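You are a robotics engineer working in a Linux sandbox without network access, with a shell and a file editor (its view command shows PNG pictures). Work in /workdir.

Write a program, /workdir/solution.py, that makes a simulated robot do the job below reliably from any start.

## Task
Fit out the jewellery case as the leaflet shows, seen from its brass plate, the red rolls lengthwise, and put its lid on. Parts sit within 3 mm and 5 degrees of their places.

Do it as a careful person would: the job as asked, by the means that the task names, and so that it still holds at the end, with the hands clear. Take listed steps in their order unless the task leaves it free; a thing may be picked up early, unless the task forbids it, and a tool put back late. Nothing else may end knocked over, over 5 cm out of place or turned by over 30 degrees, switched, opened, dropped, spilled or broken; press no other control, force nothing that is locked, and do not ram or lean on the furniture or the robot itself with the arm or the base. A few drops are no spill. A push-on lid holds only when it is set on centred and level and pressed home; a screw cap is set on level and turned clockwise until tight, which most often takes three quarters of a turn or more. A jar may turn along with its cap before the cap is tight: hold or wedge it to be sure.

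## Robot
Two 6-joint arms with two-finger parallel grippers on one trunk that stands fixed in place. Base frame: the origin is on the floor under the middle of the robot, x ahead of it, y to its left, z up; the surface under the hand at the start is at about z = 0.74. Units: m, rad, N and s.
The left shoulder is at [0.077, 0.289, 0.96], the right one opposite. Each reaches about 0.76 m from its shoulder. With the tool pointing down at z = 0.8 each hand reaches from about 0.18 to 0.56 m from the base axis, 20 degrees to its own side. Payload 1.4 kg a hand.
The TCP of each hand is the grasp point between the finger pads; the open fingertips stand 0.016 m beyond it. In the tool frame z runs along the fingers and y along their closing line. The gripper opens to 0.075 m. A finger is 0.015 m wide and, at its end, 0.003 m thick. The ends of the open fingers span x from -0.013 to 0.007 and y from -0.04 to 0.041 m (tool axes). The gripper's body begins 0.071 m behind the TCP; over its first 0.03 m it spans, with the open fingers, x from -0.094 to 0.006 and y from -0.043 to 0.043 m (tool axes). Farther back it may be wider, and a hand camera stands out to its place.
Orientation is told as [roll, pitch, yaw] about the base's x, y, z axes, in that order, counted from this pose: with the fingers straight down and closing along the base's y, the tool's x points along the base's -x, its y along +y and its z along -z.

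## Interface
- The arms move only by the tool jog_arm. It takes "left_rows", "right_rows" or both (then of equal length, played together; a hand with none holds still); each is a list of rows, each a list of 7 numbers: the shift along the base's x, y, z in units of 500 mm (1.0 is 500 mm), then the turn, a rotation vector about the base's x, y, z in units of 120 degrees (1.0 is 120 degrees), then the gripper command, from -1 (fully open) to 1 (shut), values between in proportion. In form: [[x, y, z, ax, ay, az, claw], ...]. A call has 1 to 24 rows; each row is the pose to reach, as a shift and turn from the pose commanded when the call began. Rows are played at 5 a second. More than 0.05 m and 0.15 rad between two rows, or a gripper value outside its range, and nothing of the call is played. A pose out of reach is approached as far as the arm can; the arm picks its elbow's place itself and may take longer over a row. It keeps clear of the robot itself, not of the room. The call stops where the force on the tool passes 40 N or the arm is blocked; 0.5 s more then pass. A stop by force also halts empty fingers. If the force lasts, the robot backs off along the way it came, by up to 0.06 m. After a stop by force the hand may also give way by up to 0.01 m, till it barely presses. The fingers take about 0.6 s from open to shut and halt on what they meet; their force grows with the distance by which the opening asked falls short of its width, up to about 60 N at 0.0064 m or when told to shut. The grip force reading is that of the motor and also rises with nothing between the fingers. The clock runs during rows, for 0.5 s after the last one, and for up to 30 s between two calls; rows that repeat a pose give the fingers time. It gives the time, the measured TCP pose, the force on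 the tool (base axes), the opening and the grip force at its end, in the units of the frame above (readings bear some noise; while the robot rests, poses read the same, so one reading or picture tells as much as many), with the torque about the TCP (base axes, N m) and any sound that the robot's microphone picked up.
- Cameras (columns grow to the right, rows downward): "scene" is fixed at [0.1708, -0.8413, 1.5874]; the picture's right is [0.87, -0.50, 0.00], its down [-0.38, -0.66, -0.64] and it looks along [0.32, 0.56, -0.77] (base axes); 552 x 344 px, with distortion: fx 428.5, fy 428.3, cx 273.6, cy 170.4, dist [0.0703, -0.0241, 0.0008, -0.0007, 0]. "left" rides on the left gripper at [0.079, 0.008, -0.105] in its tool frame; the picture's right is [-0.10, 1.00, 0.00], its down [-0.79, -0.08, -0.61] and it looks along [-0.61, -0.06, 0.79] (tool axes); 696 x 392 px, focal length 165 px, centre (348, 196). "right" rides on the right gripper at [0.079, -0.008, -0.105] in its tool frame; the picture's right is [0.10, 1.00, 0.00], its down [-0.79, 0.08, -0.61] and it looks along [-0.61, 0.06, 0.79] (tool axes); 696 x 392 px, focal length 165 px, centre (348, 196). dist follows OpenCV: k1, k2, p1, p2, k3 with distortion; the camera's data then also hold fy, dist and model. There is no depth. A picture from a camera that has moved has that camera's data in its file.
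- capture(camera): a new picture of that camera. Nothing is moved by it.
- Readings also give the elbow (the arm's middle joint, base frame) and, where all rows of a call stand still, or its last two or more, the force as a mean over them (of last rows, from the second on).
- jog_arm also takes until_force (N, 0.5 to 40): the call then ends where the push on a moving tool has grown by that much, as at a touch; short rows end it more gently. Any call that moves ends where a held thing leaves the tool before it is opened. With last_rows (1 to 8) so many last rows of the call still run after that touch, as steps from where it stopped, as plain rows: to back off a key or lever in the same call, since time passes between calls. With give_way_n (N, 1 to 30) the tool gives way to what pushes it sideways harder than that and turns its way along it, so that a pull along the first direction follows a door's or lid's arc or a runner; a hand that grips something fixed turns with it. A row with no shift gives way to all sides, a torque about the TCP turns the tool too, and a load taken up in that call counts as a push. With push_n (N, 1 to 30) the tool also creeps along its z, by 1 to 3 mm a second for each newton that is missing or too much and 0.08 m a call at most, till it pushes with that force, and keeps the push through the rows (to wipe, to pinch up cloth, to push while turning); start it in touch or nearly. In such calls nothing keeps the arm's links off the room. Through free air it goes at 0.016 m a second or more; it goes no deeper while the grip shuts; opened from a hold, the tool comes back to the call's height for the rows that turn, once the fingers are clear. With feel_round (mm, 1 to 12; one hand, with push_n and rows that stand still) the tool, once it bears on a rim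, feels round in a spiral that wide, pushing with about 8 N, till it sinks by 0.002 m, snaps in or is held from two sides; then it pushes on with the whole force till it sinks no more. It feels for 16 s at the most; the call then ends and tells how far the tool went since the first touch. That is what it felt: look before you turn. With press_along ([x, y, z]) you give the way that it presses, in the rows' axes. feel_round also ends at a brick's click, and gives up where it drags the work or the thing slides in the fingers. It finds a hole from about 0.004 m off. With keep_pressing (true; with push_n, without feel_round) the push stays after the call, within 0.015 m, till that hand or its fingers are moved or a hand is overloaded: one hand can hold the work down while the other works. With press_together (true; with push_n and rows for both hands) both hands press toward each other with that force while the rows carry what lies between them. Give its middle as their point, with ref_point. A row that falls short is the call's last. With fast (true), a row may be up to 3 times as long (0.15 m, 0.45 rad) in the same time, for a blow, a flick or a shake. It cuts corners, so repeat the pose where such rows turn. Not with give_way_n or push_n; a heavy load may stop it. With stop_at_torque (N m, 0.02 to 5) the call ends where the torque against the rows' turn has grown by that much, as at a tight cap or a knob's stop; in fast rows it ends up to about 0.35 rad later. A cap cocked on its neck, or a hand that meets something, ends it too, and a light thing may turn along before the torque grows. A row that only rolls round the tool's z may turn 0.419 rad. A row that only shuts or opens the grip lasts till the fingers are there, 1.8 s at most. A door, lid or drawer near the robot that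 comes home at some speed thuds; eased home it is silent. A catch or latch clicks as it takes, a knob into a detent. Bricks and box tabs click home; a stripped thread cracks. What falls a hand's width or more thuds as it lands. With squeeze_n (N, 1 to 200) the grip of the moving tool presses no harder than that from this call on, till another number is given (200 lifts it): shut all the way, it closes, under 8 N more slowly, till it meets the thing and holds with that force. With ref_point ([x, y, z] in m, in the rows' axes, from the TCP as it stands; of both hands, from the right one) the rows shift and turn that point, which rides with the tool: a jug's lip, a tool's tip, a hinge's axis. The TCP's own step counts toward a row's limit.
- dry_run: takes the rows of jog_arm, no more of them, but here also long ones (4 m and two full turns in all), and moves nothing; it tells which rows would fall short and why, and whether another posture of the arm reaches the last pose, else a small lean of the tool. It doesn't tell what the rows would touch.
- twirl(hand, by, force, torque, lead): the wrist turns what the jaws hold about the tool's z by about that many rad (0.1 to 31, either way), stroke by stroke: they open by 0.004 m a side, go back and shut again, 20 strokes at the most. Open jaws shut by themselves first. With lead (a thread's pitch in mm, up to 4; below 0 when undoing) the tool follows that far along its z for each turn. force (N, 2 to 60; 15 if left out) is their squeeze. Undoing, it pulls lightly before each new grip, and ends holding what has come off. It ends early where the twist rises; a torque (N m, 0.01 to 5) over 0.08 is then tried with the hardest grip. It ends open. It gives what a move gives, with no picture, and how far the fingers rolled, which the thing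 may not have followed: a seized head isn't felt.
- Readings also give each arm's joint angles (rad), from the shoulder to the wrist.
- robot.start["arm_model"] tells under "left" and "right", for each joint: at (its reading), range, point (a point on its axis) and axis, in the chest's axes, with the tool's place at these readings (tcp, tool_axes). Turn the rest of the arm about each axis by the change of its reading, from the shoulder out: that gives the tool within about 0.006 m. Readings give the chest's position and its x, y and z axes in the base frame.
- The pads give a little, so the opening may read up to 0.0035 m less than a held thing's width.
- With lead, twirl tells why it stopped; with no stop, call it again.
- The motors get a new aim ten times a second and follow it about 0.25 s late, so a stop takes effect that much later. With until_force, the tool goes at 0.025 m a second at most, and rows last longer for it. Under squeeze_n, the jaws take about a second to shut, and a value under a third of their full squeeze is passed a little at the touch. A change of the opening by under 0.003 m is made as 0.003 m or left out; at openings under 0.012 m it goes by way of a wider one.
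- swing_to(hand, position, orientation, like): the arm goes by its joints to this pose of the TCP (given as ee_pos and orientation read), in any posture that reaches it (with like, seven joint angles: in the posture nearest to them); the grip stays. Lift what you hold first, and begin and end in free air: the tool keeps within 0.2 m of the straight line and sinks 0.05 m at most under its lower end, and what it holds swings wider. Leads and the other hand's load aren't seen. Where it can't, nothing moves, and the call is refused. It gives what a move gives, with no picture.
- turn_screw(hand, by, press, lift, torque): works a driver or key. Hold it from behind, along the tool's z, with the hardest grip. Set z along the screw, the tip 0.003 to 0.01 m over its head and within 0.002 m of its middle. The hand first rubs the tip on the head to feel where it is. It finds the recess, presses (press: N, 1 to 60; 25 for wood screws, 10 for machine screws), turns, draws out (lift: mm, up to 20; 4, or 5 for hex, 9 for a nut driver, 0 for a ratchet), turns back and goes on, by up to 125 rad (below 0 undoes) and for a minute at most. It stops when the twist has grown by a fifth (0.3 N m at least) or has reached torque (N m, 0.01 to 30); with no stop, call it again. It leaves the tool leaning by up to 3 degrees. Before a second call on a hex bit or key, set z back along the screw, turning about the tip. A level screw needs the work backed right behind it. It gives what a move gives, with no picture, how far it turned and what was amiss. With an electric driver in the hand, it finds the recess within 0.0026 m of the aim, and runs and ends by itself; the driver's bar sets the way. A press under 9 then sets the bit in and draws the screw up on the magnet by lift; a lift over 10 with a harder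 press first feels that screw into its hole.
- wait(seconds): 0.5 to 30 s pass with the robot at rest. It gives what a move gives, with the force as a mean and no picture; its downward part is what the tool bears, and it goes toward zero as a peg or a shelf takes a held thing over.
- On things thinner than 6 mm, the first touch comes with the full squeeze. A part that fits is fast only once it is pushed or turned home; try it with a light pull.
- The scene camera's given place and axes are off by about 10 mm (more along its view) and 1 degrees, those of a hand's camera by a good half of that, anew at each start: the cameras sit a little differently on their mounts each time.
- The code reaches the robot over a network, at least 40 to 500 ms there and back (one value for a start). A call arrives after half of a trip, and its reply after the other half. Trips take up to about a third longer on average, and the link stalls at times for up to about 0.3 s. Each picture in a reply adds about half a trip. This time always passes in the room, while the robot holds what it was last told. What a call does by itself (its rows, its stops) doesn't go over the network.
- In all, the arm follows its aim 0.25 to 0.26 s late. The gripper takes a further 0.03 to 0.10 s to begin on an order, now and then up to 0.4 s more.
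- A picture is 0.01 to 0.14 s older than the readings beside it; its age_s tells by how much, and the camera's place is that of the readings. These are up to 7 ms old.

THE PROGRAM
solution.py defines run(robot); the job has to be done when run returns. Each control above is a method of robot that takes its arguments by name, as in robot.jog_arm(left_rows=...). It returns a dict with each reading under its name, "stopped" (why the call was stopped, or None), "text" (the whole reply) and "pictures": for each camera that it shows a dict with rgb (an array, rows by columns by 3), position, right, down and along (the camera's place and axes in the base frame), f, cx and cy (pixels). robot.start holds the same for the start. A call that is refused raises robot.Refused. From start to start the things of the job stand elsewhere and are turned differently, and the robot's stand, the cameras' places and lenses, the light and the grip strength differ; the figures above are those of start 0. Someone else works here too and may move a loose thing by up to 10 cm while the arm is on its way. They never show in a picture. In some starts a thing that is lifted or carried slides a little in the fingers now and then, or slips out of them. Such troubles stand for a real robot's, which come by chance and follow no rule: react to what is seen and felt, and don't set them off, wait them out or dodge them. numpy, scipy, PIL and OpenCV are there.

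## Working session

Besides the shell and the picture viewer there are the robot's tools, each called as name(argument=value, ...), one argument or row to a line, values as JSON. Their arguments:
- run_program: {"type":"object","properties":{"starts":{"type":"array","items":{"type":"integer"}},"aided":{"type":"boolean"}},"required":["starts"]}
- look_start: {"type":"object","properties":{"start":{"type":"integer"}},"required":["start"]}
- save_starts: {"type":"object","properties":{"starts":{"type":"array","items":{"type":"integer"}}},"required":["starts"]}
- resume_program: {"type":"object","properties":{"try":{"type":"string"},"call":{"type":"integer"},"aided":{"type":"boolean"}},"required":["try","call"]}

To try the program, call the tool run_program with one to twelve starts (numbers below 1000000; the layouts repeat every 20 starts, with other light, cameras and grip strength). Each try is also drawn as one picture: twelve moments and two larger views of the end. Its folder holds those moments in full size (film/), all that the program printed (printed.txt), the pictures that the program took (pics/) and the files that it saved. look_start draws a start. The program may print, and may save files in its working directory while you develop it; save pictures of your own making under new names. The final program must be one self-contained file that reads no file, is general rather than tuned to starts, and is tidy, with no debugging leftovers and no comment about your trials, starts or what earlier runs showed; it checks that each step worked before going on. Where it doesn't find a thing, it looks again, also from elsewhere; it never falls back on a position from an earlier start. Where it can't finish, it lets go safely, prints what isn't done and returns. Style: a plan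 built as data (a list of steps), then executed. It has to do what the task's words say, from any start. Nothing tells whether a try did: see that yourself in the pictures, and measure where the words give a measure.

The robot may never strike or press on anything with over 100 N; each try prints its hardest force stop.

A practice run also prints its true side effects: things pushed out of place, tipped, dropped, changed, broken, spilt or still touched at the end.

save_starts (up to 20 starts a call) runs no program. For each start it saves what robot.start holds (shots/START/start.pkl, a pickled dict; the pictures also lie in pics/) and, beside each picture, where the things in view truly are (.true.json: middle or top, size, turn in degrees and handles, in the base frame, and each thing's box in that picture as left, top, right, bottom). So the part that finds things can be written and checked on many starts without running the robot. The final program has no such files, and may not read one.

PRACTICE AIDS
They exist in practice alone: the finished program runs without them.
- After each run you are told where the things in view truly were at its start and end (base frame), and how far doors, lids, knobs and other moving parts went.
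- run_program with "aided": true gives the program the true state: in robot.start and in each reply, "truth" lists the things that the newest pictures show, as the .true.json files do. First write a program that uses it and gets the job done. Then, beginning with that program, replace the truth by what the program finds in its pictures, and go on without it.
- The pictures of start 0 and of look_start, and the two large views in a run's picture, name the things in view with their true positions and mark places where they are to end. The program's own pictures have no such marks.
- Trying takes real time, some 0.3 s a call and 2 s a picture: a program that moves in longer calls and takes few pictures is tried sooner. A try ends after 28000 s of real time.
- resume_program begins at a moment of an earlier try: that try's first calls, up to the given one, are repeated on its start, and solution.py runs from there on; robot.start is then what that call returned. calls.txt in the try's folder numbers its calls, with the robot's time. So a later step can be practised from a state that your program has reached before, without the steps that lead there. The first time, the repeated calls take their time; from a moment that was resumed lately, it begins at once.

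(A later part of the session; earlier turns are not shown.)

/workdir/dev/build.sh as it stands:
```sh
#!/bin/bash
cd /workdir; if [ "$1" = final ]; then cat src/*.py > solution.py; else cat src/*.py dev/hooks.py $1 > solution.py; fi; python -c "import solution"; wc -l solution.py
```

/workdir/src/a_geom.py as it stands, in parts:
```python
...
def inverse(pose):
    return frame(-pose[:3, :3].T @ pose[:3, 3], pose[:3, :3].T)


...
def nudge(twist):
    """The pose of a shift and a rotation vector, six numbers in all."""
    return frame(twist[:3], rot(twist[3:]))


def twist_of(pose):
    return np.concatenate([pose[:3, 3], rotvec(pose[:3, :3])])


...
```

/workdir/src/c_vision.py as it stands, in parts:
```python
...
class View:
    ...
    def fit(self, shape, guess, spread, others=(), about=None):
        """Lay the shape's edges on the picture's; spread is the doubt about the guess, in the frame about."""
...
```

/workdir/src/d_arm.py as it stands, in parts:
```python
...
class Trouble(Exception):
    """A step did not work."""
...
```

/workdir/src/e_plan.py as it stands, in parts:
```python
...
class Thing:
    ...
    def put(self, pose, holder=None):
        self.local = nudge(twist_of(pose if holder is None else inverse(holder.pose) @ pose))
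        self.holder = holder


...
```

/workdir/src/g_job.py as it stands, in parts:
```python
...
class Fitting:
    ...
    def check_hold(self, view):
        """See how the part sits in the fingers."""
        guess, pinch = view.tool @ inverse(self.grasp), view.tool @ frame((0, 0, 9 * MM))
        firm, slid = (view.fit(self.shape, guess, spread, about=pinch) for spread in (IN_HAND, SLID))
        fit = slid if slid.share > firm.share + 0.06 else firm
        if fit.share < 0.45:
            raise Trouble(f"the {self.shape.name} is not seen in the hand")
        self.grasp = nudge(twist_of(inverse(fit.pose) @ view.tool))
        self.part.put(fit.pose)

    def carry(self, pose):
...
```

View /workdir/v/a.png

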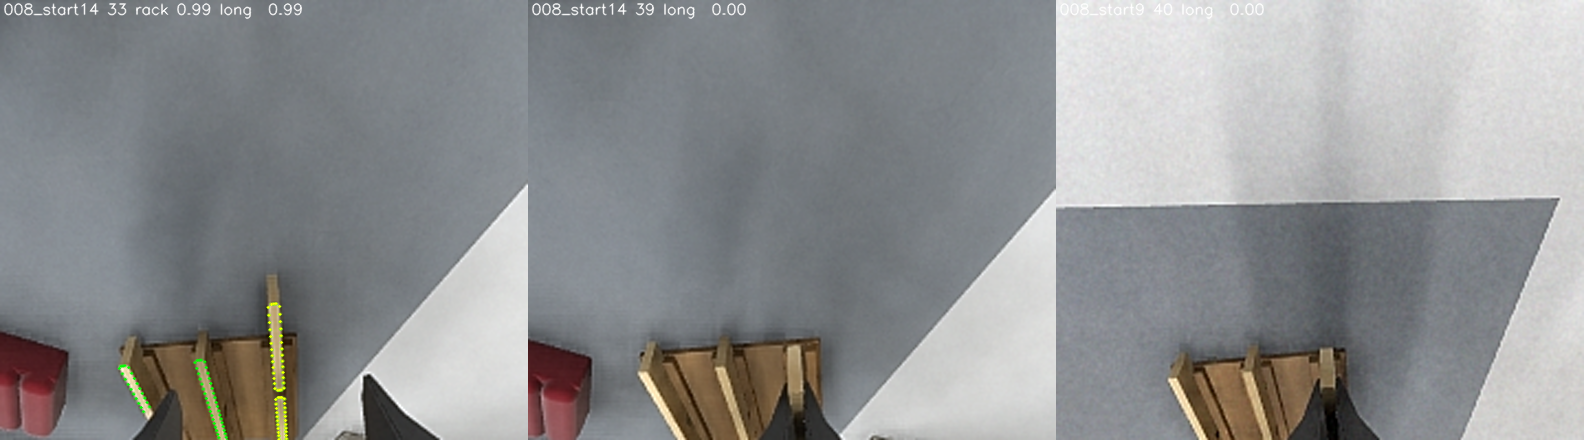

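```bash
cd /workdir; python - <<'E'
s=open('src/g_job.py').read()
s=s.replace('''        if fit.share < 0.45:
            raise Trouble(f"the {self.shape.name} is not seen in the hand")
        self.grasp = nudge(twist_of(inverse(fit.pose) @ view.tool))
        self.part.put(fit.pose)
''','''        self.part.put(fit.pose if fit.share > 0.5 else guess)
        self.grasp = nudge(twist_of(inverse(self.part.pose) @ view.tool))
        return fit.share > 0.5
''')
open('src/g_job.py','w').write(s)
E
dev/build.sh
```

```text
1387 solution.py
```

run_program(
  starts=[14,9],
  aided=true,
)

```text
start 14: the program ran to its end; ended at 388 s after 183 calls; force stops 0; side effects: none; picture: runs/009_start14/film.png
truly, at the start (base frame, m): walnut jewellery case middle [0.393, -0.219, 0.755], turned 88.0 degrees; long divider middle [0.553, 0.018, 0.757], turned -63.0 degrees; short divider middle [0.482, -0.019, 0.757], turned -63.0 degrees; short divider middle [0.518, -0.001, 0.757], turned -63.0 degrees; red ring pad middle [0.394, -0.02, 0.757], turned -93.0 degrees; red ring pad middle [0.265, -0.183, 0.757], turned 167.0 degrees; green brooch cushion middle [0.392, 0.184, 0.757], turned 60.0 degrees; blue stud pad middle [0.546, -0.337, 0.757], turned -104.0 degrees; blue stud pad middle [0.279, -0.052, 0.757], turned 126.0 degrees; glazed case lid middle [0.424, -0.499, 0.764], turned -174.0 degrees; divider rack middle [0.518, -0.001, 0.746], turned -63.0 degrees; green reel middle [0.32, 0.65, 0.75], turned -80.0 degrees; yellow carton middle [0.43, 0.63, 0.751], turned -95.0 degrees; leaflet middle [0.714, -0.215, 0.873], turned -90.0 degrees; pink postal box right front ear middle [0.253, 0.782, 0.741], turned to -0.0 degrees (shut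 90.0, open 0.0); pink postal box right side middle [0.343, 0.782, 0.741], turned to 0.0 degrees (shut 90.0, open 0.0)
truly, at the end (base frame, m): walnut jewellery case middle [0.394, -0.219, 0.755], turned 88.0 degrees; long divider middle [0.393, -0.219, 0.759], turned -92.0 degrees; short divider middle [0.393, -0.249, 0.759], turned -2.0 degrees; short divider middle [0.394, -0.189, 0.759], turned 178.0 degrees; red ring pad middle [0.394, -0.02, 0.757], turned -93.0 degrees; red ring pad middle [0.232, -0.124, 0.757], turned 165.0 degrees; green brooch cushion middle [0.365, -0.217, 0.764], turned 88.0 degrees; blue stud pad middle [0.546, -0.337, 0.757], turned -104.0 degrees; blue stud pad middle [0.279, -0.052, 0.757], turned 126.0 degrees; glazed case lid middle [0.424, -0.499, 0.764], turned -174.0 degrees; pink postal box right front ear middle [0.253, 0.782, 0.741], turned to -0.0 degrees (shut 90.0, open 0.0); divider rack middle [0.516, -0.001, 0.746], turned -63.0 degrees; pink postal box right side middle [0.343, 0.782, 0.741], turned to 0.0 degrees (shut 90.0, open 0.0); pink postal box right back ear middle [0.431, 0.782, 0.741], turned to 0.0 degrees (shut 90.0, open 0.0); pink postal box right lid wing middle [0.517, 0.792, 0.741], turned to 0.0 degrees (shut 90.0, open 0.0); pink postal box front wall middle [0.255, 0.9, 0.741], turned to -0.0 degrees (shut 90.0, open 0.0)
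truly, parts that move: pink postal box right front ear turns from 90 (shut) to 0 (open) degrees: -0 at the start, -0 to -0 on the way, -0 at the end; pink postal box right side turns from 90 (shut) to 0 (open) degrees: 0 at the start, 0 to 0 on the way, 0 at the end; pink postal box right back ear turns from 90 (shut) to 0 (open) degrees: 0 at the start, 0 to 0 on the way, 0 at the end; pink postal box front wall turns from 90 (shut) to 0 (open) degrees: -0 at the start, -0 to -0 on the way, -0 at the end; pink postal box right lid wing turns from 90 (shut) to 0 (open) degrees: 0 at the start, 0 to 0 on the way, 0 at the end
[183] Stopped: the red pad does not stay where it was seen. Not done: fit the red pad, back left; fit the red pad, back right; fit the blue pad, front left;

start 9: the program ran to its end; ended at 661 s after 334 calls; force stops 0; side effects: none; picture: runs/009_start9/film.png
truly, at the start (base frame, m): walnut jewellery case middle [0.444, -0.157, 0.755], turned -87.0 degrees; long divider middle [0.501, 0.201, 0.757], turned -85.0 degrees; short divider middle [0.421, 0.194, 0.757], turned -85.0 degrees; short divider middle [0.461, 0.197, 0.757], turned -85.0 degrees; red ring pad middle [0.348, 0.06, 0.757], turned 134.0 degrees; red ring pad middle [0.303, -0.161, 0.757], turned -13.0 degrees; green brooch cushion middle [0.435, 0.001, 0.757], turned -95.0 degrees; blue stud pad middle [0.293, -0.283, 0.757], turned -90.0 degrees; blue stud pad middle [0.343, -0.368, 0.757], turned -115.0 degrees; glazed case lid middle [0.492, -0.382, 0.764], turned -95.0 degrees; divider rack middle [0.461, 0.197, 0.746], turned -85.0 degrees; green reel middle [0.32, 0.75, 0.75], turned -80.0 degrees; yellow carton middle [0.43, 0.73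, 0.751], turned -95.0 degrees; leaflet middle [0.689, -0.188, 0.873], turned -88.0 degrees
truly, at the end (base frame, m): walnut jewellery case middle [0.444, 0.018, 0.755], turned -76.0 degrees; long divider middle [0.455, 0.015, 0.762], turned -77.0 degrees; short divider middle [0.453, 0.051, 0.773], turned -166.0 degrees; short divider middle [0.459, 0.016, 0.769], turned -176.0 degrees; red ring pad middle [0.489, -0.023, 0.786], turned 103.0 degrees; red ring pad middle [0.462, 0.085, 0.781], turned 104.0 degrees; green brooch cushion middle [0.476, 0.029, 0.79], turned -76.0 degrees; blue stud pad middle [0.403, 0.069, 0.775], turned -168.0 degrees; blue stud pad middle [0.424, -0.028, 0.775], turned -82.0 degrees; glazed case lid middle [0.452, -0.158, 0.782], turned -86.0 degrees; leaflet middle [0.689, -0.188, 0.873], turned -88.0 degrees; green reel middle [0.32, 0.75, 0.75], turned -80.0 degrees; yellow carton middle [0.43, 0.73, 0.751], turned -95.0 degrees; divider rack middle [0.457, 0.197, 0.746], turned -85.0 degrees; pink postal box right front ear middle [0.253, 0.882, 0.741], turned to -0.0 degrees (shut 90.0, open 0.0); pink postal box right side middle [0.343, 0.882, 0.741], turned to 0.0 degrees (shut 90.0, open 0.0)
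truly, parts that move: pink postal box right front ear turns from 90 (shut) to 0 (open) degrees: -0 at the start, -0 to -0 on the way, -0 at the end; pink postal box right side turns from 90 (shut) to 0 (open) degrees: 0 at the start, 0 to 0 on the way, 0 at the end
```

```bash
cd /workdir; sed -n '/^5[0-9] /,/===== short/p' runs/009_start14/dev.txt | cut -c1-130 | sed 's/<run<fit_part//; s/<run//' | head -48; echo ...; sed -n '/===== red/,$p' runs/009_start14/dev.txt | cut -c1-130 | head -24
```

```text
50 shake_to<take r tip [14.7 -1.4 32.2] F [-1 -2  0] w 29.6
51 follow<move<take r tip [14.9 -1.3 10.5] F [0 0 2] w 29.6
52 follow<take r tip [13.4  0.3 10.8] F [ 1 -1  0] w 29.6
53 grip<take r tip [13.6  0.1 10.4] F [-1  0 -1] w 4.0
54 follow<move<take r off [334.2 125.2 50.7 | 0.0 0.4 -157.0] F [2 3 0] w 4.0
55 look take TRUE centre [329.7 128.6  44.7] yaw 24 tilt 0
     fit long divider 0.93/27 d [0.7 0.0 -0.2 | -0.0 0.4 0.2]
     fit long divider 0.97/28 d [-0.1 0.1 0.4 | -0.0 1.6 0.1]
56 follow<move<carry r off [-0.3 -2.1 56.5 | -0.4 1.2 -0.4] F [-2  0 -1] w 4.0
57 look look_at_case<insert TRUE centre [ 1.  -1.  56.7] yaw 0 tilt 2
     fit long divider 0.83/25 d [-0.1 -0.3 -0.3 | 0.1 0.2 0.2] off [-0.1 -2.1 56.1 | -0.4 1.3 -0.2]
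     fit long divider 0.85/28 d [-1.9 0.0 1.6 | 0.1 3.3 -0.1] off [-1.9 -1.7 58.1 | -0.4 4.4 -0.5]
     fit case 0.94/294 d [0.9 0.8 0.7 | 0.2 -0.2 -0.1]
58 follow<move<insert r off [-0.0 -3.7 36.4 | -0.8 1.3 -0.1] F [1 1 0] w 4.0
59 shake_to<aim<insert r off [-0.4 -0.7 36.4 | -0.2 1.4 -0.2] F [-2 -1  0] w 4.0
60 look look_at_case<insert TRUE centre [ 0.  -1.  37.7] yaw 0 tilt 2
     fit long divider 0.87/26 d [-0.1 -0.1 -0.3 | 0.0 0.1 0.1] off [-0.3 -1.0 36.0 | -0.3 1.5 -0.1]
     fit long divider 0.85/28 d [-0.5 -0.1 -3.6 | 0.1 -0.3 -0.0] off [-0.7 -1.0 32.7 | -0.3 1.1 -0.2]
     fit case 0.93/283 d [-0.2 0.2 -0.1 | 0.1 -0.0 -0.1]
61 follow<insert r off [-0.9 1.3 32.4 | -0.0 1.6 -0.1] F [0 0 1] w 4.0
62 shake_to<aim<insert r off [-1.0 -0.3 32.4 | -0.2 1.5 -0.1] F [-2  0  0] w 4.0
63 follow<insert r off [-0.2 -1.5 24.6 | -0.9 1.2 -0.1] F [-2  0  3] w 4.0
64 wriggle<insert r off [0.3 0.6 25.3 | -0.5 1.1 -0.1] F [0 0 0] w 4.0
65 wriggle<insert r off [1.3 -0.8 17.7 | -1.2 0.7 -0.0] F [-4 -1  9] w 4.0
66 wriggle<insert r off [0.7 -1.1 8.8 | -0.6 0.5 -0.0] F [ 0 -2 14] w 4.0
67 look insert TRUE centre [ 1.   0.  12.7] yaw 0 tilt 8
68 grip<let_go<insert r off [2.4 -6.6 -0.1 | -1.8 0.2 0.1] F [-1  1 -2] w 16.0
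69 follow<move<let_go r tip [14.4 -4.5 36.1] F [1 0 0] w 16.0
70 grip<insert r tip [14.1 -4.6 35.7] F [0 0 0] w 75.2
71 look insert TRUE centre [ 0.  -1.   0.7] yaw 0 tilt 0
     fit case 0.90/271 d [-0.1 0.4 -0.3 | -0.0 -0.1 -0.1]
     fit long divider 1.00/99 d [0.0 -0.1 1.0 | 0.5 -0.4 0.0] off [0.0 -0.1 1.0 | 0.5 -0.4 0.0]
## Done: fit the long divider
===== short divider cpu 41
...
===== red pad cpu 43
plan right cost 0.1 lean [  0. -10.] head 180 part [254.6 -178.6 735.9 | 0.6 -0.8 167.0] spot False
170 follow<move<approach r tip [ 4.3  2.7 70.2] F [-2 -1  0] w 75.2
171 look approach<run<fit_part TRUE centre [148.6 135.6  -6.3] yaw 77 tilt 0
     fit red pad 0.01/1 d [-0.7 -0.3 0.2 | 0.0 -0.0 0.1]
     fit red pad 0.72/88 d [-0.6 1.0 -3.2 | 0.3 0.4 -4.9]
     fit red pad 0.84/96 d [1.1 0.7 -3.0 | 0.5 -0.2 -4.8]
plan right cost 1.1 lean [  0. -24.] head 180 part [223.9 -120.6 737.0 | 0.4 0.7 165.2] spot False
172 follow<move<approach r tip [ 1.8  4.7 69. ] F [ 0  0 -1] w 75.2
173 look approach<run<fit_part TRUE centre [148.6 135.6  -6.3] yaw 77 tilt 0
     fit red pad 0.01/1 d [0.0 -1.3 0.1 | 0.0 0.0 0.0]
174 follow<move<look_from r tip [ -0.2 -10.6 177.5] F [-1 -2 -1] w 75.2
175 look look_from<find_again<approach TRUE centre [148.6 135.6  -6.3] yaw 77 tilt 0
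     fit red pad 1.00/115 d [0.8 0.1 -2.2 | -0.4 -0.2 0.3]
plan right cost 1.1 lean [  0. -24.] head 180 part [223.1 -120.5 734.8 | 0.7 0.1 165.5] spot False
176 follow<move<approach r tip [ 1.   4.4 69.3] F [ 0  2 -1] w 75.2
177 look approach<run<fit_part TRUE centre [148.6 135.6  -6.3] yaw 77 tilt 0
     fit red pad 0.00/0 d [0.0 0.0 0.0 | -0.0 0.0 0.0]
178 follow<move<look_from r tip [  0.7 -10.9 176.9] F [-1 -2 -1] w 75.2
179 look look_from<find_again<approach TRUE centre [148.6 135.6  -6.3] yaw 77 tilt 0
     fit red pad 1.00/115 d [0.2 -0.0 -1.5 | -0.2 -0.2 0.2]
plan right cost 1.2 lean [  0. -24.] head 180 part [222.9 -120.4 733.3 | 0.9 -0.3 165.7] spot False
180 follow<move<approach r tip [ 1.8  3.1 70.3] F [2 0 0] w 75.2
181 look approach<run<fit_part TRUE centre [148.6 135.6  -6.3] yaw 77 tilt 0
```

```bash
cd /workdir; awk '/===== long/{p=1} /===== short/{p=0} p' runs/009_start9/dev.txt | cut -c1-130 | sed 's/<run<fit_part//; s/<run//' | tail -42
```

```text
44 grip<let_go<set_down l off [-239.9 -163.6 -7.1 | -1.0 -0.0 -2.0] F [0 0 0] w 16.2
45 follow<move<let_go l tip [-67.1   7.7  68.3] F [ 0  0 -1] w 16.2
plan right cost 0.1 lean [  0. -10.] head 180 part [272.1 73.4 740.0 | -0.0 -0.0 -90.4] spot False
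47 follow<move<park l [240.9 520.0 957.2 | -0.1 -0.1 33.8] F [ 0 -1  0] w 16.2
49 follow<move<approach r tip [17.4 -2.  61.8] F [ 0 -1  0] w 75.0
50 look approach TRUE centre [-245.9 -164.4   -6.3] yaw -2 tilt 0
     fit long divider 1.00/100 d [-1.2 -1.3 0.8 | 0.0 0.0 -0.1]
51 follow<move<take r tip [16.2 -0.8 33.5] F [-2 -4  1] w 29.7
52 shake_to<take r tip [17.2 -0.8 34.1] F [1 0 0] w 29.7
53 follow<move<take r tip [15.8 -0.9  8.8] F [ 0 -1  0] w 29.7
54 follow<take r tip [12.7  0.   9.4] F [0 1 0] w 29.7
55 grip<take r tip [12.9 -0.1  9. ] F [0 0 0] w 4.2
56 follow<move<take r off [-242.6 -169.3 47.9 | -0.1 -0.6 -2.0] F [ 1  2 -1] w 4.2
57 look take TRUE centre [-243.9 -164.5   45.7] yaw -2 tilt 0
     fit long divider 1.00/29 d [0.2 -0.1 -0.1 | 0.0 0.3 0.1]
     fit long divider 1.00/29 d [-0.9 -0.1 -0.0 | 0.1 1.9 -0.1]
58 follow<move<carry r off [-0.6 -1.7 56.6 | -0.3 1.0 -0.2] F [-3  0  0] w 4.2
59 look look_at_case<insert TRUE centre [-2.  -0.9 54.7] yaw 0 tilt 1
     fit long divider 0.48/14 d [0.0 1.0 -0.3 | -0.2 0.1 0.4] off [-1.2 -1.4 56.4 | -0.6 1.2 0.2]
     fit long divider 0.50/17 d [-1.1 0.8 -7.4 | -0.3 -0.5 0.3] off [-2.5 -1.7 49.3 | -0.6 0.6 0.1]
     fit case 0.96/302 d [1.2 -0.2 2.8 | 0.2 -0.2 -0.0]
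60 follow<move<insert r off [-0.3 -1.8 36.6 | -0.6 1.2 0.1] F [1 1 0] w 4.2
61 shake_to<aim<insert r off [-1.5 -1.2 36.6 | -0.3 1.1 0.3] F [-1 -1 -1] w 4.2
62 shake_to<aim<insert r off [-1.1 -0.0 36.7 | 0.0 0.7 -0.0] F [1 1 0] w 4.2
63 look look_at_case<insert TRUE centre [ 0.1  1.  36.7] yaw -1 tilt 1
     fit long divider 0.59/17 d [0.1 1.0 -0.0 | -0.2 -0.1 0.4] off [-1.4 0.6 36.6 | -0.3 0.7 0.3]
     fit long divider 0.59/17 d [2.5 1.0 -0.3 | -0.4 -3.1 0.5] off [0.9 0.7 36.3 | -0.4 -2.3 0.5]
     fit case 0.97/292 d [-1.6 -0.4 -0.0 | 0.1 -0.1 0.2]
64 follow<insert r off [-0.5 1.9 34.7 | -0.2 1.0 0.1] F [1 0 1] w 4.2
65 shake_to<aim<insert r off [-0.5 0.2 34.5 | -0.5 1.0 0.0] F [1 1 1] w 4.2
66 follow<insert r off [0.1 -0.8 24.5 | -1.2 0.8 -0.1] F [-4  0  3] w 4.2
67 wriggle<insert r off [0.7 -0.2 25.0 | -1.0 0.7 0.0] F [-2  0  0] w 4.2
68 wriggle<insert r off [2.1 -0.5 23.0 | -1.2 0.4 -0.1] F [-3 -1 10] w 4.2
69 wriggle<insert r off [0.2 -0.9 22.1 | -0.4 0.2 0.0] F [-1 -3 19] w 4.2
70 look insert TRUE centre [-1.1 -0.9 24.7] yaw -1 tilt 0
71 grip<let_go<insert r off [3.4 -10.2 9.6 | -2.4 -0.4 -0.0] F [ 0  0 -3] w 16.2
72 follow<move<let_go r tip [ 15.7 -12.1  41.4] F [ 0  0 -1] w 16.2
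73 grip<insert r tip [ 15.2 -12.3  41. ] F [-2 -1 -1] w 75.0
74 look insert TRUE centre [-0.3 -6.  24.7] yaw -1 tilt 0
     fit case 0.96/303 d [0.8 -0.1 -0.2 | -0.1 0.0 -0.1]
     fit long divider 0.37/35 d [-0.1 -0.9 -0.4 | 3.5 -0.4 1.2] off [-0.1 -0.9 -0.4 | 3.5 -0.4 1.2]
## Done: fit the long divider
```

```bash
cd /workdir; python dev/show.py 9_14 173 60 67 9_9 57 63 70 9_14 155 158 169; awk '/===== green/{p=1} /===== red/{p=0} p' runs/009_start14/dev.txt | cut -c1-130 | sed 's/<run<fit_part//; s/<run//' | tail -36
```

```text
146 shake_to<take r tip [ 0.5  1.5 37.4] F [-3 -3  0] w 75.2
147 follow<move<take r tip [ 1.5  1.1 17.4] F [-1 -1  1] w 75.2
148 follow<take r tip [ 3.5  0.7 18.7] F [2 2 0] w 75.2
149 grip<take r tip [ 3.9  0.7 18.6] F [-2 -2  0] w 52.0
150 follow<move<take r off [409.0 -22.0 45.5 | 0.3 -0.3 -28.1] F [ 0 -1 -1] w 52.0
151 look take TRUE centre [403.7 -14.5  41.7] yaw -27 tilt 0
     fit green cushion 1.00/66 d [-0.6 0.3 3.3 | 0.5 -0.4 -0.1]
     fit green cushion 1.00/65 d [-1.2 0.2 3.7 | 0.5 -0.5 -0.1]
152 follow<move<carry r off [-1.9 -0.8 62.0 | 4.5 5.2 -0.2] F [ 1  1 -1] w 52.0
153 look look_at_case<insert TRUE centre [-2.9 -2.7 63.7] yaw 1 tilt 7
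     fit green cushion 0.89/57 d [-0.5 -0.0 0.6 | -0.4 0.8 0.2] off [-2.4 -0.9 62.4 | 4.2 6.0 0.1]
     fit green cushion 0.89/58 d [-0.8 -0.1 0.8 | -0.4 1.0 0.2] off [-2.7 -1.0 62.5 | 4.2 6.2 0.1]
     fit case 0.85/141 d [-0.0 0.5 -0.0 | 0.1 -0.5 -0.1]
154 follow<move<insert r off [-1.8 5.1 39.1 | 5.5 5.0 0.2] F [-2  0  0] w 52.0
155 shake_to<aim<insert r off [-1.0 2.1 38.8 | 4.8 5.1 0.3] F [0 0 0] w 52.0
156 look look_at_case<insert TRUE centre [-3.   0.3 39.7] yaw 1 tilt 7
     fit green cushion 0.77/50 d [0.5 -0.0 -0.4 | 0.3 0.1 -0.3] off [-0.7 1.9 38.1 | 5.2 5.2 0.0]
     fit green cushion 0.76/50 d [0.8 -0.1 -0.6 | 0.5 -0.2 -0.6] off [-0.4 1.9 37.9 | 5.3 5.0 -0.4]
     fit case 0.79/129 d [0.7 -0.0 0.3 | 0.4 -0.1 0.2]
     fit case 0.77/127 d [0.3 7.3 -0.2 | 0.7 -0.7 9.0]
157 follow<insert r off [-1.2 2.9 35.7 | 5.0 5.2 -0.2] F [-1  0  1] w 52.0
158 shake_to<aim<insert r off [-2.9 1.8 35.5 | 4.7 5.6 -0.0] F [1 0 0] w 52.0
159 shake_to<aim<insert r off [-1.7 1.1 35.5 | 4.6 5.4 -0.1] F [ 0  1 -1] w 52.0
160 shake_to<aim<insert r off [-2.6 2.1 35.7 | 4.8 5.5 -0.0] F [1 0 0] w 52.0
161 follow<insert r off [-2.2 5.3 23.7 | 6.2 5.4 -0.0] F [0 0 2] w 52.0
162 wriggle<insert r off [4.1 -1.8 24.2 | 4.7 3.9 0.0] F [1 0 0] w 52.0
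163 wriggle<insert r off [3.3 -0.3 16.2 | 5.6 4.0 -0.1] F [-4 -2  8] w 52.0
164 wriggle<insert r off [3.3 -1.5 14.5 | -0.4 -0.9 -0.3] F [2 0 6] w 52.0
165 look insert TRUE centre [-0.   0.4 16.7] yaw 1 tilt 2
166 grip<let_go<insert r off [4.1 -4.7 15.1 | -1.1 -1.1 -0.3] F [0 1 1] w 60.0
167 follow<move<let_go r tip [ 5.6 -1.7 55.1] F [-1  0 -1] w 60.0
168 grip<insert r tip [ 5.2 -1.5 54.9] F [ 0 -1 -1] w 75.2
169 look insert TRUE centre [ 1.  -0.6  0.7] yaw 0 tilt 0
     fit case 0.90/180 d [0.5 -0.9 -0.6 | -0.3 0.2 -0.2]
     fit green cushion 0.91/49 d [-0.2 -0.6 -0.6 | -0.1 0.6 0.1] off [-0.2 -0.6 -0.6 | -0.1 0.6 0.1]
## Done: fit the green cushion, back middleTraceback (most recent call last):
  File "/workdir/dev/show.py", line 19, in <module>
    n=int(a); v=getview(run,D,n); F={}
                ~~~~~~~^^^^^^^^^
  File "/workdir/dev/show.py", line 6, in getview
    k=sorted(D['views']).index(n); fs=sorted(f for f in glob.glob(f'runs/{run}/pics/*.png') if not os.path.basename(f).startswith('000')); d=D['views'][n]
ValueError: 155 is not in list
```

```bash
cd /workdir; python dev/show.py 9_14 173 60 67 9_9 57 63 70 9_14 156 165 169
```

```text
(no output)
```

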